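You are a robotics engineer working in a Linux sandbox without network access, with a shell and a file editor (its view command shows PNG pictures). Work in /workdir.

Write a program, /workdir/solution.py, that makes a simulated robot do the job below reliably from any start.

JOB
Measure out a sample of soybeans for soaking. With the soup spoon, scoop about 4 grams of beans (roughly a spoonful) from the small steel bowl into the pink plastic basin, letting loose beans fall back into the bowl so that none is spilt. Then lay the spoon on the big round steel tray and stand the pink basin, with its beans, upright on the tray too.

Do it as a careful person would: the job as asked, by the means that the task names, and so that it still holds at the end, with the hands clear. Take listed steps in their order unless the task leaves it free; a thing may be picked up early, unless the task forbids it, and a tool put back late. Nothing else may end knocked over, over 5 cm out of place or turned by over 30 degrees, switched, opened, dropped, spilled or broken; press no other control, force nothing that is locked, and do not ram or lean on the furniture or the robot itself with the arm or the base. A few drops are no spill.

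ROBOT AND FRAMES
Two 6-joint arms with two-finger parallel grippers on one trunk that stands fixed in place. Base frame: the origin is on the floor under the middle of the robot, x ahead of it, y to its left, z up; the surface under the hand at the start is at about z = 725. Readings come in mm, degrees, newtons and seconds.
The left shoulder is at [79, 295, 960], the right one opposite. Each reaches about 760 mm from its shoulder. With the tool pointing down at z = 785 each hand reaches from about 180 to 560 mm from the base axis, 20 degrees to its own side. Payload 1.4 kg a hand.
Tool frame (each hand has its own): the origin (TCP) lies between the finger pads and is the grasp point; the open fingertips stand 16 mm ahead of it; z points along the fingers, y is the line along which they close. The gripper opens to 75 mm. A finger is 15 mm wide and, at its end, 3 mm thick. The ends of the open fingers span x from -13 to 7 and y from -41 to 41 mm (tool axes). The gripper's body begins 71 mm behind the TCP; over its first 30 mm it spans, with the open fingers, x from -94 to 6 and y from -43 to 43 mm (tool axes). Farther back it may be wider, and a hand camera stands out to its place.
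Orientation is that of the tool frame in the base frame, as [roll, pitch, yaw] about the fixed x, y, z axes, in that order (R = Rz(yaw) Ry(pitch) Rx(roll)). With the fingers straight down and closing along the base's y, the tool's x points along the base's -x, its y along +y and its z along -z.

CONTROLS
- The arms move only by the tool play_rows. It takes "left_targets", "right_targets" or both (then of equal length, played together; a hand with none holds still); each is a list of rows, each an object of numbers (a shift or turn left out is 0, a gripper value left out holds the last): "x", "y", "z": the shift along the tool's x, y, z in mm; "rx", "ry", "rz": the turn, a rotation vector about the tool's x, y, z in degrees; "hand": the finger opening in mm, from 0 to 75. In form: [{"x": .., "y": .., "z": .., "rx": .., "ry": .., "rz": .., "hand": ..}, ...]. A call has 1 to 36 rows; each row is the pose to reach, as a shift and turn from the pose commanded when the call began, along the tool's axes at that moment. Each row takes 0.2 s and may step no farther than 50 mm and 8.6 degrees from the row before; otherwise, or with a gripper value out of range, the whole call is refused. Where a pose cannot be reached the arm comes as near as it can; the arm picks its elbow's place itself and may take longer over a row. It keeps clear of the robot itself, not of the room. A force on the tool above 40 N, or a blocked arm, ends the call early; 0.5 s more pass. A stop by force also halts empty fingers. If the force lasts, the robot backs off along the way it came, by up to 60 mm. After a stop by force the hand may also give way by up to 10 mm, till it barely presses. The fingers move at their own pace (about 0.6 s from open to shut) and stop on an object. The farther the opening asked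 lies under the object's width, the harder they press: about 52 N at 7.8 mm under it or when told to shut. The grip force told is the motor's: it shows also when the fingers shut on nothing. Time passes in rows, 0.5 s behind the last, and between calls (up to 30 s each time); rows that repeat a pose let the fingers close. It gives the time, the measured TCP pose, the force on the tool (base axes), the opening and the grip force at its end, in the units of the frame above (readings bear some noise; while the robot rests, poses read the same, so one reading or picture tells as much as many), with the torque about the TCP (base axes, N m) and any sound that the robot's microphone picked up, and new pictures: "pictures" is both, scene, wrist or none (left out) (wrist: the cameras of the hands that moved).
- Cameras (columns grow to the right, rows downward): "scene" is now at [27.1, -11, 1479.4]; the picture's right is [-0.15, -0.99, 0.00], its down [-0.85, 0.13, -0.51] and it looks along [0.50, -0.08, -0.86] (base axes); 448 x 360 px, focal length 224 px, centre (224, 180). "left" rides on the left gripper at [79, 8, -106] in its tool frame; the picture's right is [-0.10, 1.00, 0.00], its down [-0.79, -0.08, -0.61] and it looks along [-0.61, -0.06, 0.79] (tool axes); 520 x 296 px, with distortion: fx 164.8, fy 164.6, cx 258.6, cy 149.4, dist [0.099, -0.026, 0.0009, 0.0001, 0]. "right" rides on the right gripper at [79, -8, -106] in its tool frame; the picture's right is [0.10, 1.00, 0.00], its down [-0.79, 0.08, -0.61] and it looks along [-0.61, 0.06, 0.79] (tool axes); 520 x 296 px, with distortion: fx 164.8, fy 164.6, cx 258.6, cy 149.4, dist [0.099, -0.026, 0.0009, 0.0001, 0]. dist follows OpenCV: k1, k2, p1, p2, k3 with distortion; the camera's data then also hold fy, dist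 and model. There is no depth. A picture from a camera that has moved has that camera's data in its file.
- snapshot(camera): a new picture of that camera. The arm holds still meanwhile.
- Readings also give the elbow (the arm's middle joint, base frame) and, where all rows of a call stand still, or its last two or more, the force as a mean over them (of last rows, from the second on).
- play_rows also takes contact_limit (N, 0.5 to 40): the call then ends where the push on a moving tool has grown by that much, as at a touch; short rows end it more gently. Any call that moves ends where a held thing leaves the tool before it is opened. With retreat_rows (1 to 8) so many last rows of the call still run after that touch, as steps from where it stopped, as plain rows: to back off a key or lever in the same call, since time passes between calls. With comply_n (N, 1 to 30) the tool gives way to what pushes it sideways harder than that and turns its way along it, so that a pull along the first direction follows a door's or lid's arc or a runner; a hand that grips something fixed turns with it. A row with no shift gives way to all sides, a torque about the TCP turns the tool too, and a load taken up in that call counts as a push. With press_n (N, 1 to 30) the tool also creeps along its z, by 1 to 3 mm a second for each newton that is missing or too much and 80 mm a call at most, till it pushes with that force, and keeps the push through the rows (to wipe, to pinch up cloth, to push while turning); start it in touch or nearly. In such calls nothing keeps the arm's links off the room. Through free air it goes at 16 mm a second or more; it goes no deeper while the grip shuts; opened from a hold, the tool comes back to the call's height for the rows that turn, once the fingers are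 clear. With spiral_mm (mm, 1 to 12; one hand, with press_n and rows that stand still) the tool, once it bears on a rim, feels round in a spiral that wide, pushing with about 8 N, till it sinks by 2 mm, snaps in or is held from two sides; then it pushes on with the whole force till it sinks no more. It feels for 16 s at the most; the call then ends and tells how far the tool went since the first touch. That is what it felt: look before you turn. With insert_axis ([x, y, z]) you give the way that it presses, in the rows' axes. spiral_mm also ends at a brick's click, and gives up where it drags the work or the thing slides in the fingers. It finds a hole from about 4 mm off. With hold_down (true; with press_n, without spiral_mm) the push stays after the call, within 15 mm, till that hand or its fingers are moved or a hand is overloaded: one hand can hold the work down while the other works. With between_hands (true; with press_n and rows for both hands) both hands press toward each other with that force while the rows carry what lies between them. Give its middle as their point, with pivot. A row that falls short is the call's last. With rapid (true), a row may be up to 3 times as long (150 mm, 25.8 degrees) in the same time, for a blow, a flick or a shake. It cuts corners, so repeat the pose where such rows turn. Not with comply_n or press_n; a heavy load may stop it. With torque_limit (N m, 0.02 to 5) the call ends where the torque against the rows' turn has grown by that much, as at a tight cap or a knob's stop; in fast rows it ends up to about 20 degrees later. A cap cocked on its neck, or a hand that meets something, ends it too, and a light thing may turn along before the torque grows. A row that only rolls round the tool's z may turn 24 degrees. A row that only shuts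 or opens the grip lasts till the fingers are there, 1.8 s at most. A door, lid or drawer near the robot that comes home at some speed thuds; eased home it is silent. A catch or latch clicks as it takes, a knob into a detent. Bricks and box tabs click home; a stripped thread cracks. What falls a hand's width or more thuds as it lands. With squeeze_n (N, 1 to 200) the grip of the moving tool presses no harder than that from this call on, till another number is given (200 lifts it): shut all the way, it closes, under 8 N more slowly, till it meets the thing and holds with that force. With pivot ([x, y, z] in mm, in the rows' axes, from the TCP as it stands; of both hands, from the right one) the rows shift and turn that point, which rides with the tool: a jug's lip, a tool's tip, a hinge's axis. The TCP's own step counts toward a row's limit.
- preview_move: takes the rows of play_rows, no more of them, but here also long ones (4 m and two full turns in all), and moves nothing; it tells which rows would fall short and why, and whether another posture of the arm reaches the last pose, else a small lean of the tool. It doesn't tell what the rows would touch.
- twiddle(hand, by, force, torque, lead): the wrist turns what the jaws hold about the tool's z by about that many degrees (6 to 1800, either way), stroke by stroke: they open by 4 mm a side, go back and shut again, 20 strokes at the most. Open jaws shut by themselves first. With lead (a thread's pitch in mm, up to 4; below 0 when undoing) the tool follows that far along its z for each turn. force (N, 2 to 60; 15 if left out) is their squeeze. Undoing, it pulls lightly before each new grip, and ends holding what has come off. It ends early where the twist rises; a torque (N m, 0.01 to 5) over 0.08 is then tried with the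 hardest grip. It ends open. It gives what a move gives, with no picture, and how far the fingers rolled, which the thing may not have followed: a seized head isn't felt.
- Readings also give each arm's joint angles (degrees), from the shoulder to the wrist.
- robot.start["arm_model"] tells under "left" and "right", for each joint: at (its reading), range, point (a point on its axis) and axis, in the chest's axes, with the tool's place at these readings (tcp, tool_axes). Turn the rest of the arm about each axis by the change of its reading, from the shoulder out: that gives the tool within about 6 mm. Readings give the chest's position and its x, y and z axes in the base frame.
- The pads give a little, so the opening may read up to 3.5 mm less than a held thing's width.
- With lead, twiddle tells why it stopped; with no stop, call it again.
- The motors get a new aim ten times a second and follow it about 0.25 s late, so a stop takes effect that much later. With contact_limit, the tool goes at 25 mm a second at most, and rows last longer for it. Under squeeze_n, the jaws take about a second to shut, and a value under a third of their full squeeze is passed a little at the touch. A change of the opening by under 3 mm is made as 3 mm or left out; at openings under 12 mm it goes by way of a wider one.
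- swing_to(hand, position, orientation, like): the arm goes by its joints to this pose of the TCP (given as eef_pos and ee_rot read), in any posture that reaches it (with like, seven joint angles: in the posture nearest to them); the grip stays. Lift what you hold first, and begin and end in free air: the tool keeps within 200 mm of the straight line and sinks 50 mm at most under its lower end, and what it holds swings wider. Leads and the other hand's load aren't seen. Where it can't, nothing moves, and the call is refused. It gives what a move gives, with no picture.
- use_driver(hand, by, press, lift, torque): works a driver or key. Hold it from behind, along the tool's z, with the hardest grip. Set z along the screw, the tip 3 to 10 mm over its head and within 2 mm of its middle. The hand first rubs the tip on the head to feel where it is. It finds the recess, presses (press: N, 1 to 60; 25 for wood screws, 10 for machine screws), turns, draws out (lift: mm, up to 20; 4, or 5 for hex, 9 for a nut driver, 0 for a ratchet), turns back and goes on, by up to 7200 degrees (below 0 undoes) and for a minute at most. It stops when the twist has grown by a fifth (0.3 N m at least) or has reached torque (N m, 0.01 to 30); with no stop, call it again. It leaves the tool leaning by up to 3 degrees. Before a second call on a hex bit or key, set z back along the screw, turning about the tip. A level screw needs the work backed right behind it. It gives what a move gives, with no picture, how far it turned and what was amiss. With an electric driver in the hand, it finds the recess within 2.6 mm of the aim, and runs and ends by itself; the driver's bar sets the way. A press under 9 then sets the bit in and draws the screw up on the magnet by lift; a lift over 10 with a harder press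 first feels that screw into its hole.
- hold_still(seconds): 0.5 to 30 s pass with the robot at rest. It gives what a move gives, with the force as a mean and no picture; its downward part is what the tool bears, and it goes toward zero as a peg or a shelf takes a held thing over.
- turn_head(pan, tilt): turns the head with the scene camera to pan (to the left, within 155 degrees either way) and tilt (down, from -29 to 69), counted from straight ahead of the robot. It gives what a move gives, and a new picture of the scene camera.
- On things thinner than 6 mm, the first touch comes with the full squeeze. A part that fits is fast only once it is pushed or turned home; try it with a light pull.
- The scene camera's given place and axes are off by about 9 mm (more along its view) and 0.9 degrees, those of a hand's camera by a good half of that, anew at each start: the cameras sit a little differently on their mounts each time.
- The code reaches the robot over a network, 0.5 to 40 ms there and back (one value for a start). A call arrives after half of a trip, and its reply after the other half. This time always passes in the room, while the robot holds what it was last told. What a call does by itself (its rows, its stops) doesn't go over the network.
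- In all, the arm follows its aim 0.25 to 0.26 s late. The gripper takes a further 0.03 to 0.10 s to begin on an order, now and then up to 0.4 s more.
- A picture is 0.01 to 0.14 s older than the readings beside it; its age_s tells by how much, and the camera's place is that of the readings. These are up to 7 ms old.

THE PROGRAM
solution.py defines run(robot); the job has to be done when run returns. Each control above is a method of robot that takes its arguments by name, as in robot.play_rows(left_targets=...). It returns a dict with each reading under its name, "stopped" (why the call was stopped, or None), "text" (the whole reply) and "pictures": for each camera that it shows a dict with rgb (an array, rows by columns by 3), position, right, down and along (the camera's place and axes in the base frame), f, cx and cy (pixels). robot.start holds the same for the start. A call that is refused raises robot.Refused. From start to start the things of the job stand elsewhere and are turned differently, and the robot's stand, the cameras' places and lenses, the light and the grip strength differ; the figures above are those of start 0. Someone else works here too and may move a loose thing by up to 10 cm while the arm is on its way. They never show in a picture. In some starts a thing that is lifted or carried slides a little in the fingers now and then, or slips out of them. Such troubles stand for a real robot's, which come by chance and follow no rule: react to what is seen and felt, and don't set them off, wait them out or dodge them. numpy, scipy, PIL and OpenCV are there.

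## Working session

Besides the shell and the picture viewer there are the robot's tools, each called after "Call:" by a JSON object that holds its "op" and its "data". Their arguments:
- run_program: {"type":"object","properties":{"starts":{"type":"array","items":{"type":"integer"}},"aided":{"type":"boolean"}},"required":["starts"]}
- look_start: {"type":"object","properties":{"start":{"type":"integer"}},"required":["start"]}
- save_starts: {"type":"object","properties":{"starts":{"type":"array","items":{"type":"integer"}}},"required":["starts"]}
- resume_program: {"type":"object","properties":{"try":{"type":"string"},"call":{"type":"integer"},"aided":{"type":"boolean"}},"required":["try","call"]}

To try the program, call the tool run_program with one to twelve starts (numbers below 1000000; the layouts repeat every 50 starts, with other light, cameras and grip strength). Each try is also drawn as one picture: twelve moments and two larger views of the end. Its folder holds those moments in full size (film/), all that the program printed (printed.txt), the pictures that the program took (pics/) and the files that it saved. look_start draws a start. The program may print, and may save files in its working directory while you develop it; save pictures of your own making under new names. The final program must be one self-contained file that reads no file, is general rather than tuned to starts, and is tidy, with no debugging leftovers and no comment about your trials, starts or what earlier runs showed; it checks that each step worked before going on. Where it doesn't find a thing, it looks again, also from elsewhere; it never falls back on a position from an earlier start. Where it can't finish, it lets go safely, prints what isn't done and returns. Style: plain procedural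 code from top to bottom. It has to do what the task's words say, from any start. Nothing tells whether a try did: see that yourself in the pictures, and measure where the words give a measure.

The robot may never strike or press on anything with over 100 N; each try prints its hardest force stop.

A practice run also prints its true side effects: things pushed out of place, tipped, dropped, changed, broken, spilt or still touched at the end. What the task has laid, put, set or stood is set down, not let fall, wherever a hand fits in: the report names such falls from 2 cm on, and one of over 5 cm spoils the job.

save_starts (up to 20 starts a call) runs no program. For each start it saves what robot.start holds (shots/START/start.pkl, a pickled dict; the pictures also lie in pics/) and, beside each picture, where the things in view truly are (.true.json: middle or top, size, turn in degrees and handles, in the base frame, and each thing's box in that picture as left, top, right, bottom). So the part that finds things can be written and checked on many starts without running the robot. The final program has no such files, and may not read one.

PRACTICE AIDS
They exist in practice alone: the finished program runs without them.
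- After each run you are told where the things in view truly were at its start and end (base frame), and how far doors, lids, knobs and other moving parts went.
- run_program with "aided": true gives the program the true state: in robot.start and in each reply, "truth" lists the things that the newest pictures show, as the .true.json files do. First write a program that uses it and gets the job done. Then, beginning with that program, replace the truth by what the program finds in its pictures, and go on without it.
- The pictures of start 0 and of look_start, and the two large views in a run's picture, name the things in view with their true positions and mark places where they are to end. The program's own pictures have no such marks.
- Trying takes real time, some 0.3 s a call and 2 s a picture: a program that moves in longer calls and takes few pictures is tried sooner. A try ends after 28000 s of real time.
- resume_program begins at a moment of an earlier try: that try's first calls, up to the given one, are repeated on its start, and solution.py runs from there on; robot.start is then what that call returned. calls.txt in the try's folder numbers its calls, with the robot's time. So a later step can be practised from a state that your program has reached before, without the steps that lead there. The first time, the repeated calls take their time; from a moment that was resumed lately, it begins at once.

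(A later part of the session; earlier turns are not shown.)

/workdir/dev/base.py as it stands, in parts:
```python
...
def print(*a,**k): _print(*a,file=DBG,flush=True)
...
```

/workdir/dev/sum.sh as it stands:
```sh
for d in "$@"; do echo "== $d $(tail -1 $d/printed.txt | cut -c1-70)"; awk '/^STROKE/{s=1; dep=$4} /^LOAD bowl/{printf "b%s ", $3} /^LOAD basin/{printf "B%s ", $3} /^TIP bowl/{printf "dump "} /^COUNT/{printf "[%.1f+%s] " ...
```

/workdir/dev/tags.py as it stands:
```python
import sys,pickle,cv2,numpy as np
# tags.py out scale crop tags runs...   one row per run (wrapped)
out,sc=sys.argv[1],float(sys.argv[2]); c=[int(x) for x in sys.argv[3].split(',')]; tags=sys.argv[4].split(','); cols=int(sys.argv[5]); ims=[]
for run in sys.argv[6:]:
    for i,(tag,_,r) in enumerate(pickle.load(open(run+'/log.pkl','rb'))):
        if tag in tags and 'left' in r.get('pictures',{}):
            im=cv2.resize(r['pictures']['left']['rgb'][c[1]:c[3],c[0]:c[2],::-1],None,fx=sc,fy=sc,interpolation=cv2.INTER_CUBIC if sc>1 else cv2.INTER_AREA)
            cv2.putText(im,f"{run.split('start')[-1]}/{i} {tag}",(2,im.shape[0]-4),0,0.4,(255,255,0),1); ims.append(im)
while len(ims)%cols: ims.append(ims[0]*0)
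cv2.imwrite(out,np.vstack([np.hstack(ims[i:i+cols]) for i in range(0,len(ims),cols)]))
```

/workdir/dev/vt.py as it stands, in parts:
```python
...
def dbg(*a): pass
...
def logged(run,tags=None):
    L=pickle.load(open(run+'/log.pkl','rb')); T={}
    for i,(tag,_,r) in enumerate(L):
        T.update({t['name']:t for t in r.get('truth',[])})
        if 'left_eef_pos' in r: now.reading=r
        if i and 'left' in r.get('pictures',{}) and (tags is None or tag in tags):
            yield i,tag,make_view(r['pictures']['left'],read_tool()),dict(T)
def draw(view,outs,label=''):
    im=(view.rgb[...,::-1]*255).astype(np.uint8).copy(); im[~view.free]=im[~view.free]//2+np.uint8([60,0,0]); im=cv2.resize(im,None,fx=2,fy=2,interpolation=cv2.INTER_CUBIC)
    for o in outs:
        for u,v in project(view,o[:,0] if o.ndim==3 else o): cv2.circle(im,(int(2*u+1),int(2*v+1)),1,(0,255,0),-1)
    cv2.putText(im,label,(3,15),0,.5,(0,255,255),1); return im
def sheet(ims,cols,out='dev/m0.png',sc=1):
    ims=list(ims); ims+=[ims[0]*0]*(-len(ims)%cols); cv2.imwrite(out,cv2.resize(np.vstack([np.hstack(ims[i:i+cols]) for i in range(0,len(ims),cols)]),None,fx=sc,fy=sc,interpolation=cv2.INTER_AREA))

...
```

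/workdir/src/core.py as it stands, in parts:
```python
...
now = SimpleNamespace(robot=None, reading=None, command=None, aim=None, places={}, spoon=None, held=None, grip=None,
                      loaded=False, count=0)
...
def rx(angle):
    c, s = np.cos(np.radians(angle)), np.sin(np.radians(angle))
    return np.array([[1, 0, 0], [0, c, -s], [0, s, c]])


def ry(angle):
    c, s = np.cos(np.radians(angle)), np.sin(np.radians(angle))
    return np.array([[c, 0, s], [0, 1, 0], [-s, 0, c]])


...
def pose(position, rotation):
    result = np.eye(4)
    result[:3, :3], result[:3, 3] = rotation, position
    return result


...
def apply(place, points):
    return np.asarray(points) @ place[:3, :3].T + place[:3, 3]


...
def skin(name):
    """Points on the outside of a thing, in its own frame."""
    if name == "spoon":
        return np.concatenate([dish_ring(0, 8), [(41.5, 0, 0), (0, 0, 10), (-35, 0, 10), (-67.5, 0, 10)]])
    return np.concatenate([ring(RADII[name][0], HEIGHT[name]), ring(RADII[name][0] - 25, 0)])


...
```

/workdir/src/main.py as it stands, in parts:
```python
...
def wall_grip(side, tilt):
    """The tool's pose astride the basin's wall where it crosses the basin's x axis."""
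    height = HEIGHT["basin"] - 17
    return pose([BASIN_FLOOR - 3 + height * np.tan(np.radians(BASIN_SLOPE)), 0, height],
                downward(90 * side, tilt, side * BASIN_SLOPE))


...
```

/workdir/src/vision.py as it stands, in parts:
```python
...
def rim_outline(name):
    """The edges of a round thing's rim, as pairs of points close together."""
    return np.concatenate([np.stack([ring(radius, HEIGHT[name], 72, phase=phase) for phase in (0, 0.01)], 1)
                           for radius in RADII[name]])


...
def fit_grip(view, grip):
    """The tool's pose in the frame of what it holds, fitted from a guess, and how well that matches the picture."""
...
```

Call:
{"op": "run_program", "data": {"starts": [106,129,133,146,115,138], "aided": true}}

```text
start 106: the program ran to its end; ended at 264 s after 160 calls; force stops 0; side effects: none; picture: runs/029_start106/film.png
truly, at the start (base frame, mm): soup spoon middle [392.0, 126.0, 731.0], turned -85.0 degrees; steel bowl middle [520.0, 0.0, 755.0], turned 90.0 degrees; plastic basin middle [557.0, 275.0, 751.0], turned 164.0 degrees; round tray middle [460.0, -228.0, 735.0], turned 90.0 degrees
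truly, at the end (base frame, mm): soup spoon middle [494.0, -204.0, 735.0], turned 98.0 degrees; steel bowl middle [520.0, 0.0, 755.0], turned 90.0 degrees; plastic basin middle [396.0, -272.0, 755.0], turned 119.0 degrees; round tray middle [460.0, -227.0, 735.0], turned 90.0 degrees; tea cup middle [501.0, -669.0, 781.0], turned 90.0 degrees
Done: the basin holds about 3.9 g and stands on the tray with the spoon.

start 129: the program ran to its end; ended at 244 s after 132 calls; force stops 0; side effects: none; picture: runs/029_start129/film.png
truly, at the start (base frame, mm): soup spoon middle [315.0, 158.0, 731.0], turned 72.0 degrees; steel bowl middle [520.0, 0.0, 755.0], turned 90.0 degrees; plastic basin middle [672.0, 177.0, 751.0], turned -100.0 degrees; round tray middle [460.0, -228.0, 735.0], turned 90.0 degrees
truly, at the end (base frame, mm): soup spoon middle [497.0, -173.0, 735.0], turned 108.0 degrees; steel bowl middle [520.0, 0.0, 755.0], turned 90.0 degrees; plastic basin middle [389.0, -259.0, 755.0], turned -140.0 degrees; round tray middle [459.0, -227.0, 735.0], turned 89.0 degrees; tea cup middle [502.0, -669.0, 781.0], turned 90.0 degrees
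Done: the basin holds about 4.5 g and stands on the tray with the spoon.

start 133: the program ran to its end; ended at 178 s after 104 calls; force stops 0; side effects: none; picture: runs/029_start133/film.png
truly, at the start (base frame, mm): soup spoon middle [371.0, 143.0, 731.0], turned 47.0 degrees; steel bowl middle [583.0, 70.0, 755.0], turned -175.0 degrees; plastic basin middle [529.0, 337.0, 751.0], turned 160.0 degrees; round tray middle [460.0, -178.0, 735.0], turned 90.0 degrees
truly, at the end (base frame, mm): soup spoon middle [497.0, -159.0, 735.0], turned 100.0 degrees; steel bowl middle [583.0, 70.0, 755.0], turned -175.0 degrees; plastic basin middle [411.0, -241.0, 755.0], turned 103.0 degrees; round tray middle [460.0, -178.0, 735.0], turned 90.0 degrees; tea cup middle [502.0, -619.0, 781.0], turned 90.0 degrees; tea cup middle [508.0, -695.0, 781.0], turned 90.0 degrees
Done: the basin holds about 4.1 g and stands on the tray with the spoon.

start 146: the program ran to its end; ended at 338 s after 176 calls; force stops 0; side effects: tray tipped; tray on the floor; tray was pushed out of place; picture: runs/029_start146/film.png
truly, at the start (base frame, mm): soup spoon middle [347.0, 213.0, 731.0], turned 101.0 degrees; steel bowl middle [428.0, 36.0, 755.0], turned 170.0 degrees; plastic basin middle [673.0, 155.0, 751.0], turned -97.0 degrees; round tray middle [460.0, -228.0, 735.0], turned 90.0 degrees
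truly, at the end (base frame, mm): steel bowl middle [428.0, 36.0, 755.0], turned 170.0 degrees; plastic basin middle [398.0, -248.0, 751.0], turned -138.0 degrees; round tray middle [-225.0, -289.0, 35.0], turned 93.0 degrees; tea cup middle [501.0, -669.0, 781.0], turned 90.0 degrees
Not done: checking the tray (cannot find the spoon).

start 115: the program ran to its end; ended at 212 s after 110 calls; force stops 0; side effects: none; picture: runs/029_start115/film.png
truly, at the start (base frame, mm): soup spoon middle [350.0, 280.0, 731.0], turned 125.0 degrees; steel bowl middle [520.0, 50.0, 755.0], turned 90.0 degrees; plastic basin middle [693.0, 205.0, 751.0], turned 59.0 degrees; round tray middle [460.0, -178.0, 735.0], turned 90.0 degrees
truly, at the end (base frame, mm): soup spoon middle [494.0, -144.0, 735.0], turned 101.0 degrees; steel bowl middle [520.0, 50.0, 755.0], turned 90.0 degrees; plastic basin middle [408.0, -232.0, 755.0], turned 18.0 degrees; round tray middle [460.0, -178.0, 735.0], turned 90.0 degrees; tea cup middle [502.0, -619.0, 781.0], turned 90.0 degrees; tea cup middle [508.0, -695.0, 781.0], turned 90.0 degrees
Done: the basin holds about 3.9 g and stands on the tray with the spoon.

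start 138: the program ran to its end; ended at 194 s after 87 calls; force stops 1, the hardest at 40 N; side effects: spoon is still touched; picture: runs/029_start138/film.png
truly, at the start (base frame, mm): soup spoon middle [324.0, 277.0, 731.0], turned 62.0 degrees; steel bowl middle [470.0, 100.0, 755.0], turned 90.0 degrees; plastic basin middle [525.0, 280.0, 751.0], turned 78.0 degrees; round tray middle [410.0, -128.0, 735.0], turned 90.0 degrees
truly, at the end (base frame, mm): soup spoon middle [326.0, 431.0, 808.0], turned 174.0 degrees; steel bowl middle [470.0, 100.0, 755.0], turned 90.0 degrees; plastic basin middle [525.0, 280.0, 751.0], turned 78.0 degrees; round tray middle [410.0, -128.0, 735.0], turned 90.0 degrees; tea cup middle [452.0, -569.0, 781.0], turned 90.0 degrees; tea cup middle [458.0, -645.0, 781.0], turned 90.0 degrees; tea cup middle [523.0, -648.0, 781.0], turned 90.0 degrees; tea tray middle [565.0, -500.0, 742.0], turned 87.0 degrees; teapot lid middle [618.0, -616.0, 888.0], turned -120.0 degrees
While letting go: stopped in row 2 (left hand): the arm was blocked; the commanded pose is now the measured one.
Not done: measuring out the beans, laying the spoon on the tray, standing the basin on the tray, checking the tray (stopped in row 4 (left hand): the arm was blocked; the commanded pose is now the measured one).
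```

```bash
cd /workdir; sh dev/sum.sh runs/029*; grep -v "   want" runs/029_start146/dbg.txt | sed -n '/^FINAL/,$p' | cut -c1-200 | head -90
```

```text
== runs/029_start106 Done: the basin holds about 3.9 g and stands on the tray with the spoo
g g relay g [0.0+0.0] |0| b2.6 B2.2 [2.2+0.0] |1| b0.0 |4| b4.2 B3.9 [6.3+0.0] |3| b1.3 B1.1 [7.1+0.0] FINAL 7.1 p p <a pose is out of reach> p p 
== runs/029_start115 Done: the basin holds about 3.9 g and stands on the tray with the spoo
g [0.0+0.0] |0| b6.0 B6.6 [6.2+0.0] |-2| b0.0 |-1| b0.0 |-0| b0.0 |1| b0.0 |2| b1.3 B1.2 [7.1+0.0] FINAL 7.1 p p 
== runs/029_start129 Done: the basin holds about 4.5 g and stands on the tray with the spoo
g relay g g [0.0+0.0] |0| b3.0 B2.5 [2.7+0.0] |1| b2.5 B2.0 [4.8+0.0] |1| b3.7 B2.8 [8.3+0.0] FINAL 8.3 p p 
== runs/029_start133 Done: the basin holds about 4.1 g and stands on the tray with the spoo
g relay g [0.0+0.0] |0| b13.5 dump b2.4 |-4| b9.5 B7.3 [7.7+0.0] FINAL 7.7 p p 
== runs/029_start138 Not done: measuring out the beans, laying the spoon on the tray, stand
g relay g <the spoon has swung in the fingers> <stopped in row 6 (left hand): the arm was blocked (forearm o> <stopped in row 25 (left hand): the arm was blocked (forearm > <stopped in row 6 (left hand): the arm was blocked (forearm o> <stopped in row 6 (left hand): the arm was blocked (forearm o> <stopped in row 25 (left hand): the force on the tool passed > <stopped in row 6 (left hand): the arm was blocked (forearm o> <stopped in row 25 (left hand): the arm was blocked (forearm > <stopped in row 6 (left hand): the arm was blocked (forearm o> <stopped in row 6 (left hand): the arm was blocked (forearm o> <stopped in row 6 (left hand): the arm was blocked (forearm o> <stopped in row 6 (left hand): the arm was blocked (forearm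 o> 
== runs/029_start146 Not done: checking the tray (cannot find the spoon).
g relay g [0.0+0.0] |0| b4.3 B4.8 [0.0+0.0] [3.9+0.0] |-1| b1.3 B1.3 [0.0+0.0] [4.8+0.0] |1| b5.8 dump b0.0 |-2| b0.0 |1| b0.0 |3| b0.0 |6| b2.4 B2.5 [0.0+0.0] [7.0+0.0] FINAL 7.0 p p 
FINAL 7.0311284
TRAYSPOT [38.3 32.1  4.  12.4] 13.0
[119] play_rows at basin t=243.0 p=[472.9, -184.2, 812.2] F=[-0.9, -0.2, 0.8] w=10.9
[120] snapshot at tray t=None p=None F=None w=None
   grip [ 1.1 -1.1  0. ] [0.  1.1 1.1] 0.64 0.84
   round tray [ 455.7 -249.   738.7] 0.29 0.48 0.71
TRAYSPOT [53.6 45.  -9.7 11.7] 13.0
[121] play_rows lay t=244.1 p=[481.6, -204.3, 828.2] F=[-6.8, 11.9, 1.6] w=10.9
[122] play_rows lay t=245.8 p=[478.9, -201.3, 761.6] F=[-2.4, 5.6, 2.2] w=10.9
[123] play_rows lay t=247.1 p=[483.7, -205.9, 761.2] F=[-1.6, 1.8, 3.2] w=10.9
[124] play_rows lay t=248.4 p=[484.9, -207.8, 763.3] F=[-4.2, 7.5, 4.3] w=30.0
[125] play_rows lay t=249.8 p=[478.2, -199.7, 819.2] F=[-4.7, 7.9, -0.8] w=30.0
[126] play_rows hover t=250.9 p=[442.3, -171.2, 836.8] F=[4.8, -8.7, -1.1] w=33.9
[127] snapshot hover t=None p=None F=None w=None
   round tray [ 442.1 -233.4  730.6] 0.30 0.56 0.46
   round bowl [394.8  31.1 724.2] 0.01 0.37 0.11
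   spoon [ 504.2 -187.7  731.2   11.9] 0.50
PINCH 0 1 0 20
[128] play_rows hover t=259.6 p=[603.2, 181.0, 883.6] F=[-8.2, 0.5, 0.2] w=44.0
[129] play_rows hover t=260.3 p=[596.9, 181.3, 856.2] F=[-5.2, 1.2, 0.0] w=44.0
[130] snapshot at basin t=None p=None F=None w=None
   round basin [676.1 163.3 740.2] 0.69 0.86 0.86
PINCH 0 1 0 20
[131] play_rows at basin t=261.1 p=[583.7, 182.1, 839.7] F=[10.1, -1.1, -2.4] w=44.0
[132] play_rows near basin t=262.1 p=[602.6, 179.2, 817.7] F=[-7.9, 1.1, 0.8] w=44.0
[133] snapshot near basin t=None p=None F=None w=None
   round bowl [411.6 159.7 729.9] 0.00 0.03 0.08
   round basin [673.7 161.3 738.8] 0.61 0.83 0.83
[134] play_rows near basin t=263.4 p=[591.4, 182.7, 830.3] F=[6.2, -1.4, -1.5] w=44.0
[135] play_rows pinch t=265.5 p=[615.4, 175.1, 773.3] F=[-2.9, 1.7, 0.9] w=44.0
[136] play_rows pinch t=267.1 p=[626.9, 172.2, 782.4] F=[-1.4, 0.3, 2.3] w=10.4
[137] play_rows pinch t=268.8 p=[613.7, 174.5, 814.5] F=[0.3, 0.1, -2.9] w=9.2
[138] snapshot basin lifted t=None p=None F=None w=None
   grip [-2.3 -1.1  2.9] [-4.2  1.1 -0.4] 0.40 0.62
   round bowl [443.3 176.4 723.4] 0.00 0.02 0.33
ROUTE [[677.0, 164.0, 775.0], [644.0, 37.0, 775.0], [584.0, -81.0, 775.0], [501.0, -186.0, 775.0], [396.0, -272.0, 775.0]]
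[139] play_rows carry t=271.5 p=[570.5, 24.2, 809.8] F=[-8.5, 3.7, 0.7] w=9.2
[140] snapshot carry t=None p=None F=None w=None
   grip [-1.1 -1.4  0.1] [-2.2  0.3 -0.5] 0.37 0.64
   round tray [ 452.6 -114.   729. ] 0.00 0.19 0.26
   round bowl [424.6  19.4 725.3] 0.19 0.62 0.29
[141] play_rows carry t=274.3 p=[491.1, -107.5, 813.6] F=[-9.4, 10.4, 0.8] w=9.2
[142] snapshot carry t=None p=None F=None w=None
   grip [-1.2  0.5  1.5] [-0.7  4.8 -0.3] 0.34 0.64
   round tray [ 386.9 -158.3  720.1] 0.05 0.32 0.18
   round bowl [411.4  29.1 721.7] 0.41 0.73 0.60
[143] play_rows carry t=276.9 p=[366.3, -219.8, 813.9] F=[-6.2, 11.3, 0.6] w=9.2
[144] snapshot carry t=None p=None F=None w=None
   grip [-0.7  1.9  0.7] [-0.5  2.2  1.6] 0.35 0.64
   round tray [ 404.  -130.8  730.8] 0.12 0.30 0.22
[145] play_rows stand t=277.9 p=[368.2, -224.6, 810.9] F=[1.4, -1.1, 4.1] w=9.2
[146] play_rows stand t=278.8 p=[370.6, -229.9, 807.1] F=[2.2, -1.0, 5.7] w=9.2
[147] play_rows stand t=280.1 p=[373.8, -235.4, 804.0] F=[-6.5, 10.3, 7.5] w=9.2
[148] play_rows stand t=281.4 p=[357.6, -217.3, 765.2] F=[-0.5, 2.3, 0.8] w=34.2
   TEXT ['heard: thud, thud']
[149] play_rows stand t=283.6 p=[342.2, -187.7, 837.6] F=[5.1, -6.8, -1.4] w=34.2
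   TEXT ['heard: thud']
[150] snapshot stood t=None p=None F=None w=None
   round tray [ 512.2 -242.4  726.4] 0.23 0.31 0.53
   round basin [ 395.8 -252.3  750.1] 0.45 0.76 0.79
[151] play_rows hover t=290.6 p=[433.5, -151.7, 832.3] F=[-0.3, 1.1, 1.9] w=34.2
[152] snapshot hover t=None p=None F=None w=None
   round tray [ 308.2 -347.   715.5] 0.10 0.64 0.33
   round bowl [400.7  23.9 727. ] 0.22 0.65 0.32
   round basin [ 396.5 -248.   767.2] 0.28 0.74 0.43
   spoon None 0.35
   confirm [ 504.  -176.1  724.7   13.1] 0.02 1.00
[153] play_rows survey t=298.2 p=[250.9, 479.1, 959.4] F=[3.5, 2.0, 0.1] w=34.2
[154] snapshot survey t=None p=None F=None w=None
   spoon None 0.35
[155] play_rows survey t=300.0 p=[250.2, 480.0, 960.3] F=[2.8, 1.6, -0.4] w=34.2
[156] turn_head survey t=301.4 p=[250.2, 480.0, 960.3] F=[2.1, 0.9, -0.3] w=34.2
[157] snapshot survey t=None p=None F=None w=None
   spoon None 0.35
[158] play_rows survey t=303.2 p=[250.5, 479.2, 960.1] F=[-2.6, -2.5, -0.6] w=34.2
[159] turn_head survey t=304.6 p=[250.4, 479.4, 960.1] F=[-1.8, -1.4, -0.6] w=34.2
[160] snapshot survey t=None p=None F=None w=None
   spoon None 0.35
[161] play_rows survey t=306.4 p=[250.0, 479.9, 960.2] F=[-1.4, -1.3, -0.7] w=34.2
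[162] turn_head survey t=307.6 p=[250.1, 479.9, 960.2] F=[-1.7, -2.7, 0.0] w=34.2
[163] snapshot survey t=None p=None F=None w=None
   spoon None 0.35
[164] play_rows survey t=315.1 p=[375.7, -195.6, 840.9] F=[2.0, -2.8, -0.2] w=34.2
[165] snapshot survey t=None p=None F=None w=None
   spoon None 0.35
[166] play_rows survey t=319.1 p=[379.8, 52.2, 848.0] F=[0.5, -1.0, 1.9] w=34.2
[167] snapshot survey t=None p=None F=None w=None
   spoon [ 473.  -285.1  723.9  138.5] 0.54
[168] play_rows hover t=323.6 p=[406.4, -249.1, 842.6] F=[-4.1, 8.7, 1.9] w=34.2
[169] snapshot hover t=None p=None F=None w=None
```

View /workdir/runs/029_start146/film.png

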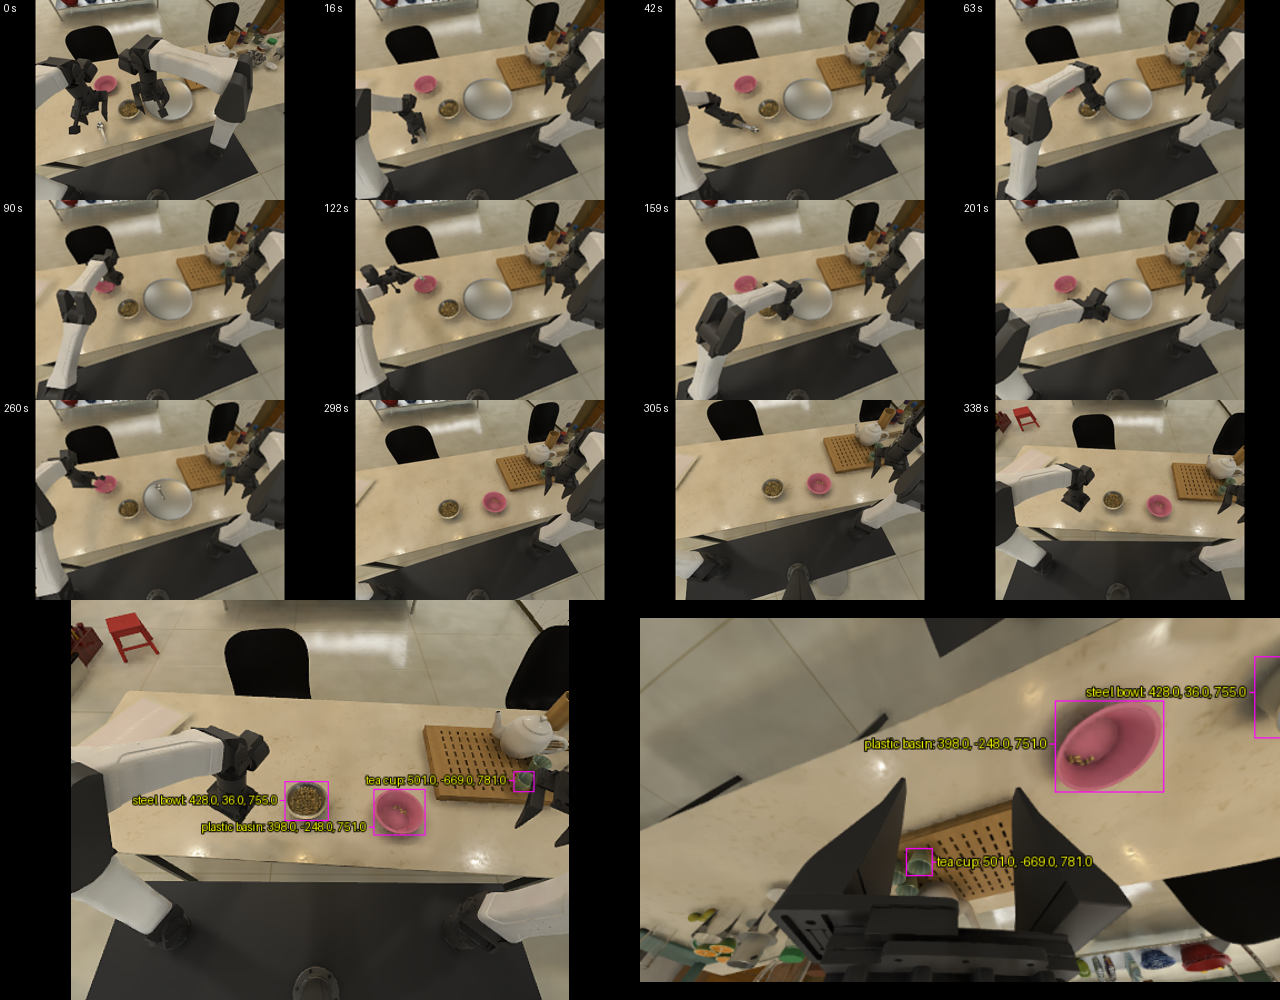

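```bash
cd /workdir; python3 dev/tags.py dev/m0.png 1.25 0,0,520,296 "near basin,basin lifted,carry,stood" 3 runs/029_start146; grep -B1 -A1 "play_rows carry\|play_rows stand\|play_rows pinch" runs/029_start146/dbg.txt | grep -v "^--" | cut -c1-140; grep -h "play_rows pinch" runs/02[5-9]*/dbg.txt | awk '{print $NF}' | grep -v "w=4[34]" | tr '\n' ' '
```

```text
   want [593.7 181.6 835.4] off [-2.3  1.1 -5.1]
[135] play_rows pinch t=265.5 p=[615.4, 175.1, 773.3] F=[-2.9, 1.7, 0.9] w=44.0
   want [615.4 174.2 772.8] off [0.  0.9 0.5]
[136] play_rows pinch t=267.1 p=[626.9, 172.2, 782.4] F=[-1.4, 0.3, 2.3] w=10.4
[137] play_rows pinch t=268.8 p=[613.7, 174.5, 814.5] F=[0.3, 0.1, -2.9] w=9.2
   want [615.4 174.2 817.8] off [-1.7  0.3 -3.3]
ROUTE [[677.0, 164.0, 775.0], [644.0, 37.0, 775.0], [584.0, -81.0, 775.0], [501.0, -186.0, 775.0], [396.0, -272.0, 775.0]]
[139] play_rows carry t=271.5 p=[570.5, 24.2, 809.8] F=[-8.5, 3.7, 0.7] w=9.2
   want [569.8  23.7 808.9] off [0.7 0.5 0.9]
   round bowl [424.6  19.4 725.3] 0.19 0.62 0.29
[141] play_rows carry t=274.3 p=[491.1, -107.5, 813.6] F=[-9.4, 10.4, 0.8] w=9.2
   want [ 480.9 -112.2  810.2] off [10.2  4.7  3.4]
   round bowl [411.4  29.1 721.7] 0.41 0.73 0.60
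[143] play_rows carry t=276.9 p=[366.3, -219.8, 813.9] F=[-6.2, 11.3, 0.6] w=9.2
   want [ 357.4 -216.7  805.8] off [ 8.9 -3.1  8.1]
   round tray [ 404.  -130.8  730.8] 0.12 0.30 0.22
[145] play_rows stand t=277.9 p=[368.2, -224.6, 810.9] F=[1.4, -1.1, 4.1] w=9.2
   want [ 356.9 -215.4  796.2] off [11.3 -9.2 14.7]
[146] play_rows stand t=278.8 p=[370.6, -229.9, 807.1] F=[2.2, -1.0, 5.7] w=9.2
   want [ 356.9 -215.4  778.2] off [ 13.7 -14.5  28.9]
[147] play_rows stand t=280.1 p=[373.8, -235.4, 804.0] F=[-6.5, 10.3, 7.5] w=9.2
   want [ 356.9 -215.4  764.2] off [ 16.9 -20.   39.8]
[148] play_rows stand t=281.4 p=[357.6, -217.3, 765.2] F=[-0.5, 2.3, 0.8] w=34.2
   TEXT ['heard: thud, thud']
[149] play_rows stand t=283.6 p=[342.2, -187.7, 837.6] F=[5.1, -6.8, -1.4] w=34.2
   TEXT ['heard: thud']
w=3.9 w=3.9 w=10.8 w=10.4 w=10.0 w=10.0 w=9.9 w=9.7 w=5.5 w=5.5 w=9.0 w=9.0 w=11.1 w=10.7 w=10.4 w=10.4 w=10.2 w=10.2 w=10.5 w=9.5 w=10.5 w=10.5 w=9.7 w=9.5 w=10.2 w=10.0 w=3.8 w=3.8 w=10.4 w=9.2 
```

View /workdir/dev/m0.png

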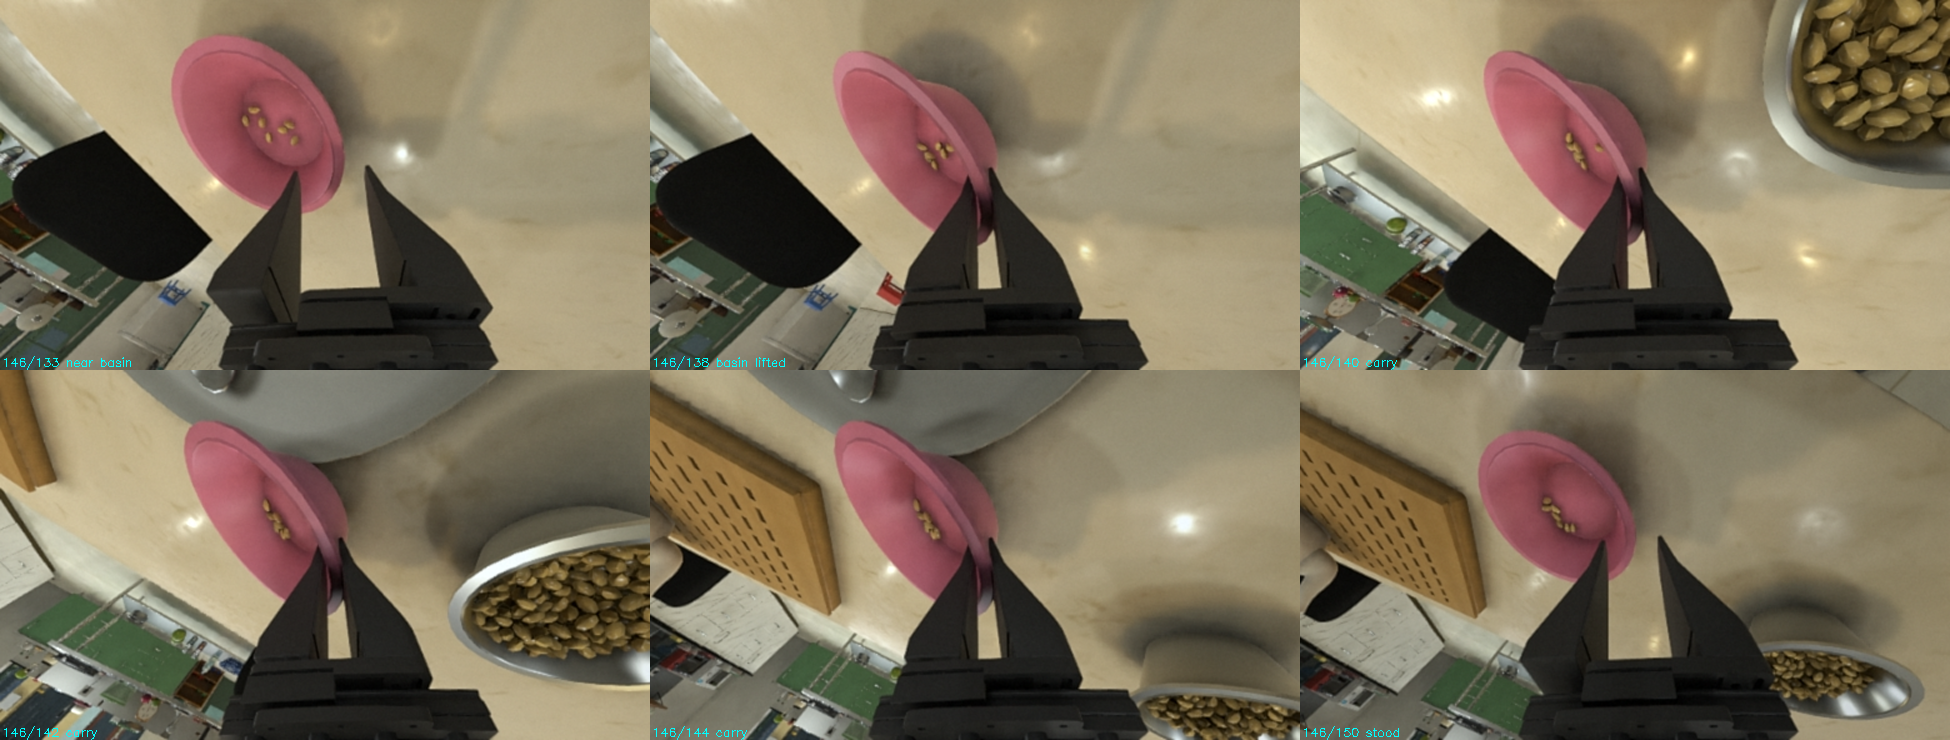

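```bash
cd /workdir; cat > dev/t24.py <<'E'
exec(open('dev/vt.py').read()); exec(open('src/main.py').read())
first=True
for run in sorted(glob.glob('runs/02[5-79]*')):
    L=pickle.load(open(run+'/log.pkl','rb')); out=[]
    for i,(tag,pl,r) in enumerate(L):
        if 'left_eef_pos' in r: now.reading=r
        if tag in('basin lifted','carry') and 'left' in r.get('pictures',{}):
            t=[t for t in r['truth'] if t['name']=='plastic basin']
            if t:
                t=t[0]
                if first: print(t); first=False
                out.append(f"z{now.reading['left_eef_pos'][2]:.0f} c{t['centre'][2]-751:.0f} h{t['size'][2] if 'size' in t else 0:.0f}")
                g=pl['basin'][2]
    if out: print(run[5:],f'ground {g-725:.0f} w {now.reading["left_grip_width"]}',' | '.join(out))
E
python3 -W ignore dev/t24.py
```

```text
{'name': 'plastic basin', 'centre': [481.0, 281.0, 799.0], 'size': [140.0, 140.0, 51.0], 'yaw': -47.0, 'tilt': 6, 'foot_top_z': [765.0, 832.0]}
027_start101 ground -10 w 33.9 z793 c48 h51 | z806 c57 h51 | z804 c56 h51 | z807 c54 h51
027_start109 ground -11 w 34.4 z787 c35 h51 | z815 c62 h51 | z815 c60 h51 | z813 c52 h51
027_start114 ground -9 w 34.0 z793 c35 h51 | z871 c111 h51 | z871 c108 h51 | z874 c105 h51
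027_start115 ground 8 w 33.5 z806 c26 h51 | z820 c39 h51 | z818 c33 h51 | z821 c31 h51
027_start125 ground 0 w 33.4 z804 c44 h51 | z809 c46 h51 | z809 c42 h51 | z805 c34 h51
027_start133 ground -9 w 33.5 z793 c43 h51 | z810 c59 h51 | z813 c62 h51 | z814 c57 h51
027_start138 ground -11 w 33.7 z791 c37 h51 | z817 c56 h51 | z826 c64 h51 | z827 c59 h51
027_start142 ground -0 w 34.6 z798 c36 h51 | z816 c52 h51 | z815 c49 h51 | z812 c42 h51
027_start148 ground -4 w 34.1 z799 c36 h51 | z822 c60 h51 | z823 c59 h51 | z828 c56 h51
029_start106 ground -8 w 33.7 z794 c30 h51 | z827 c64 h51 | z828 c63 h51 | z797 c41 h51 | z817 c61 h51 | z818 c61 h51 | z815 c55 h51
029_start115 ground 9 w 34.3 z805 c24 h51 | z825 c46 h51 | z823 c42 h51 | z825 c36 h51
029_start129 ground -29 w 34.0 z771 c31 h51 | z814 c73 h51 | z817 c77 h51 | z813 c67 h51
029_start133 ground -9 w 33.8 z794 c46 h51 | z814 c67 h51 | z818 c70 h51 | z818 c66 h51
029_start146 ground 14 w 34.2 z814 c19 h51 | z810 c14 h51 | z814 c16 h51 | z814 c14 h51
```

```bash
cd /workdir; cat > dev/t25.py <<'E'
exec(open('dev/vt.py').read()); exec(open('src/main.py').read())
import re
ims=[]
for run in sorted(glob.glob('runs/02[79]*')):
    txt=open(run+'/dbg.txt').read(); P=re.findall(r'PINCH (\S+) (\S+) (\S+)',txt)
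    if not P: continue
    for i,tag,v,T in logged(run,['basin lifted']):
        now.held='basin'; g0=wall_grip(int(P[-1][1]),int(P[-1][2])); now.grip=g0; t=T['plastic basin']
        def desc(g,m):
            b=v.tool@np.linalg.inv(g); return f"m{m:.2f} tilt {np.degrees(np.arccos(b[2,2])):.0f} foot {apply(b,skin('basin'))[:,2].min()-725:.0f} grip {g[:3,3]}"
        a=fit_grip(v,g0)
        H=pose(g0[:3,3],np.eye(3)); fits=[fit_grip(v,H@pose([0,0,0],ry(-y)@rx(x))@np.linalg.inv(H)@g0) for y in (-20,-10,0,10) for x in (-12,0,12)]
        b=max(fits,key=lambda f:f[1])
        print(run[5:],i,'true tilt',t.get('tilt'),'foot',t['foot_top_z'][0]-725,'| one',desc(*a),'| multi',desc(*b))
        if a[1]<.6: ims.append(draw(v,[apply(v.tool@np.linalg.inv(a[0]),rim_outline('basin'))],run)[:420,150:750]); ims.append(draw(v,[apply(v.tool@np.linalg.inv(b[0]),rim_outline('basin'))],'multi')[:420,150:750])
sheet(ims,4,sc=.75)
E
python3 -W ignore dev/t25.py
```

```text
027_start101 115 true tilt 6 foot 40.0 | one m0.82 tilt 6 foot 35 grip [63.1  1.3 28.6] | multi m0.82 tilt 6 foot 35 grip [63.1  1.3 28.6]
027_start109 149 true tilt 7 foot 24.0 | one m0.81 tilt 6 foot 19 grip [58.7  5.  35.1] | multi m0.82 tilt 6 foot 18 grip [61.4  6.7 37.2]
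027_start114 86 true tilt 9 foot 20.0 | one m0.81 tilt 8 foot 20 grip [60.6 -6.1 34. ] | multi m0.81 tilt 8 foot 20 grip [60.6 -6.1 34. ]
027_start115 519 true tilt 11 foot 8.0 | one m0.82 tilt 8 foot 32 grip [60.8  4.2 34.4] | multi m0.82 tilt 8 foot 32 grip [60.8  4.2 34.4]
027_start125 98 true tilt 0 foot 43.0 | one m0.84 tilt 1 foot 42 grip [61.  -3.2 35.6] | multi m0.84 tilt 1 foot 42 grip [60.8 -3.5 36.3]
027_start133 506 true tilt 6 foot 34.0 | one m0.79 tilt 8 foot 29 grip [59.2  3.7 30.1] | multi m0.80 tilt 8 foot 28 grip [59.9  6.7 30.8]
027_start138 378 true tilt 9 foot 23.0 | one m0.82 tilt 8 foot 21 grip [61.1  6.2 31.3] | multi m0.82 tilt 8 foot 21 grip [61.1  6.2 31.3]
027_start142 101 true tilt 10 foot 19.0 | one m0.79 tilt 9 foot 30 grip [63.8  5.1 28.9] | multi m0.82 tilt 9 foot 29 grip [69.2  3.3 29. ]
027_start148 129 true tilt 11 foot 23.0 | one m0.77 tilt 10 foot 25 grip [58.5  5.8 34.7] | multi m0.80 tilt 10 foot 26 grip [60.1  6.2 31.7]
029_start106 118 true tilt 9 foot 16.0 | one m0.82 tilt 11 foot 14 grip [59.6  5.2 34.8] | multi m0.82 tilt 11 foot 14 grip [59.6  5.2 34.8]
029_start106 142 true tilt 6 foot 32.0 | one m0.81 tilt 9 foot 27 grip [60.4  4.5 31. ] | multi m0.81 tilt 9 foot 28 grip [59.2  1.4 30. ]
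029_start115 94 true tilt 11 foot 6.0 | one m0.82 tilt 8 foot 30 grip [62.5  5.  36. ] | multi m0.82 tilt 8 foot 30 grip [62.5  5.  36. ]
029_start129 112 true tilt 5 foot 22.0 | one m0.77 tilt 8 foot 6 grip [64.4  0.3 26.2] | multi m0.80 tilt 9 foot 7 grip [63.1  1.1 22.6]
029_start133 86 true tilt 11 foot 30.0 | one m0.80 tilt 12 foot 26 grip [62.5  6.8 30.5] | multi m0.80 tilt 12 foot 25 grip [62.2  6.9 30.5]
029_start146 138 true tilt 21 foot -6.0 | one m0.40 tilt 4 foot 56 grip [62.1  1.4 31.2] | multi m0.82 tilt 17 foot 17 grip [58.8  3.1 41.6]
```

View /workdir/dev/m0.png

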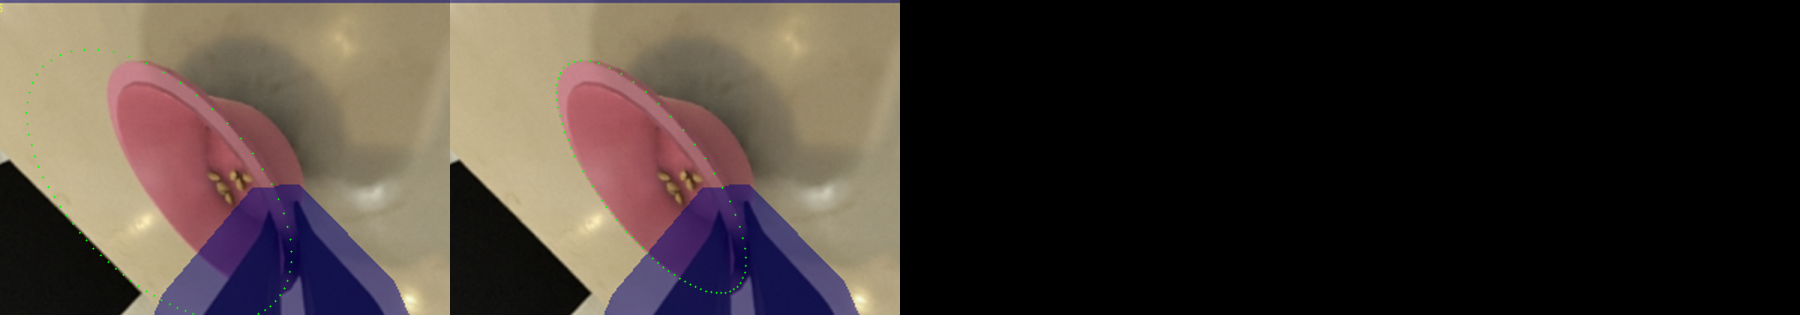

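```bash
cd /workdir; sed -n '/^SPOT/,$p' runs/029_start138/dbg.txt | cut -c1-260 | head -64
```

```text
SPOT [340. 275. 725.] -59.99999999999999
[26] play_rows hover t=34.0 p=[299.3, 343.8, 832.5] F=[3.1, 1.9, -2.5] w=34.0
   want [300.1 344.1 833.3] off [-0.8 -0.3 -0.8]
[27] snapshot hover t=None p=None F=None w=None
   spoon [326.3 276.4 723.4 -60.7] 0.68
GRIP [-25.    0.   18.9] 0.0 35.632745982485915
[28] play_rows near t=35.5 p=[314.7, 297.3, 823.2] F=[2.1, 4.5, -1.6] w=34.0
   want [314.1 298.2 823.9] off [ 0.6 -0.9 -0.7]
[29] play_rows near t=36.6 p=[311.4, 298.6, 766.2] F=[-0.7, -1.2, 3.5] w=34.0
   want [314.1 298.2 767.9] off [-2.7  0.4 -1.7]
[30] snapshot near t=None p=None F=None w=None
   round basin [516.6 273.3 716.9] 0.24 0.70 0.26
   confirm [330.8 274.2 719.  -59.9] 0.73 1.00
[31] play_rows grasp t=37.8 p=[314.8, 295.6, 761.5] F=[-1.3, 1.3, 3.5] w=34.0
   want [318.3 295.8 763.9] off [-3.5 -0.2 -2.4]
[32] play_rows grasp t=39.1 p=[319.1, 297.0, 749.1] F=[-2.5, -0.9, 2.7] w=34.0
   want [318.3 295.8 749.9] off [ 0.8  1.2 -0.8]
[33] play_rows grasp t=40.0 p=[319.2, 297.6, 741.6] F=[-1.9, -1.1, 3.9] w=34.0
   want [318.3 295.8 742.9] off [ 0.9  1.8 -1.3]
[34] play_rows grasp t=41.0 p=[318.4, 295.6, 736.1] F=[-0.5, 1.5, 6.0] w=34.0
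   want [318.3 295.8 735.9] off [ 0.1 -0.2  0.2]
[35] play_rows grasp t=41.9 p=[318.4, 295.6, 735.6] F=[-4.4, 1.0, 12.4] w=34.0
   want [318.3 295.8 728.9] off [ 0.1 -0.2  6.7]
[36] play_rows grasp t=43.2 p=[318.5, 295.2, 735.6] F=[-3.0, 1.3, 8.8] w=11.1
[37] play_rows grasp t=44.8 p=[318.1, 295.8, 820.2] F=[2.2, -0.1, -3.0] w=12.2
   want [318.3 295.8 818.9] off [-0.2  0.   1.3]
[38] snapshot lifted t=None p=None F=None w=None
   grip [-3.   4.4 -0.4] [-0.  -4.5  2.9] 0.16 0.85
   grip [-2.1  4.2  0.2] [ 0.  -5.   2.7] 0.20 0.85
   grip [3.2 5.3 0. ] [0.  1.3 0.8] 0.13 0.90
   grip [-5.5 -3.8 -0.9] [ 0.  19.7 -1.5] 0.48 0.70
   grip [ 5.1 -1.8 -2.5] [ 0.   9.3 -1. ] 0.60 0.73
   grip [ 6.5 -1.4 -2.9] [-0.  -5.8 -1.2] 0.60 0.73
   grip [ 3.3 -1.5 -1.3] [  0.  -19.9  -1.3] 0.58 0.71
RECOVER the spoon has swung in the fingers
[39] play_rows recover t=46.1 p=[317.9, 296.1, 856.0] F=[-0.1, -0.4, -3.9] w=10.4
   want [318.3 295.8 855. ] off [-0.4  0.3  1. ]
[40] play_rows survey t=49.5 p=[247.6, 479.3, 959.4] F=[-4.2, -5.5, -2.6] w=10.4
   want [250. 480. 960.] off [-2.4 -0.7 -0.6]
[41] snapshot survey t=None p=None F=None w=None
   round tray [ 424.1 -120.7  725. ] 0.81 0.80 1.00
   round bowl [489.8 109.  725. ] 0.73 0.75 1.00
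   round basin [542.  290.7 725. ] 0.94 0.88 1.00
[42] play_rows lay t=55.6 p=[326.0, 384.3, 843.2] F=[0.7, 2.5, 14.9] w=10.4
   want [313.7 388.2 823.9] off [12.3 -3.9 19.3]
[43] play_rows lay t=57.3 p=[344.2, 379.4, 853.5] F=[-0.5, 0.3, 2.1] w=10.4 STOP stopped in row 6 (left hand): the arm was blocked (forearm on something outside); the commanded pose is now the measured one
   TEXT ['the left forearm leant on something, up to 47 N', 'hardest press of base, trunk or arm so far: 47 N', 'stops so far: 1', 'stopped in row 6 (left hand): the arm was blocked (forearm on something outside); the commanded pose is now the measured one']
RECOVER stopped in row 6 (left hand): the arm was blocked (forearm on something outside); the commanded pose is now the measured one
[44] play_rows survey t=63.4 p=[247.9, 479.6, 950.9] F=[-0.7, 0.0, 0.2] w=10.4
   want [250. 480. 960.] off [-2.1 -0.4 -9.1]
[45] snapshot survey t=None p=None F=None w=None
   round tray [ 424.4 -120.6  725. ] 0.81 0.79 1.00
   round bowl [489.7 109.  725. ] 0.73 0.75 1.00
   round basin [542.2 290.9 725. ] 0.95 0.88 1.00
[46] play_rows lay t=69.5 p=[322.9, 383.8, 838.5] F=[0.8, -0.1, -0.7] w=10.4 STOP stopped in row 25 (left hand): the arm was blocked (forearm on something outside); the commanded pose is now the measured one
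   TEXT ['the left forearm leant on something, up to 13 N', 'hardest press of base, trunk or arm so far: 47 N', 'stops so far: 2', 'stopped in row 25 (left hand): the arm was blocked (forearm on something outside); the commanded pose is now the measured one']
RECOVER stopped in row 25 (left hand): the arm was blocked (forearm on something outside); the commanded pose is now the measured one
[47] play_rows recover t=70.5 p=[322.2, 382.2, 866.2] F=[2.1, 0.8, -2.8] w=10.4
   want [322.9 383.8 868.5] off [-0.7 -1.6 -2.3]
[48] play_rows survey t=75.8 p=[249.2, 480.2, 960.1] F=[-4.2, -3.8, -2.2] w=10.4
   want [250. 480. 960.] off [-0.8  0.2  0.1]
[49] snapshot survey t=None p=None F=None w=None
   round tray [ 424.1 -120.8  725. ] 0.81 0.79 1.00
   round bowl [489.5 108.9 725. ] 0.74 0.75 1.00
```

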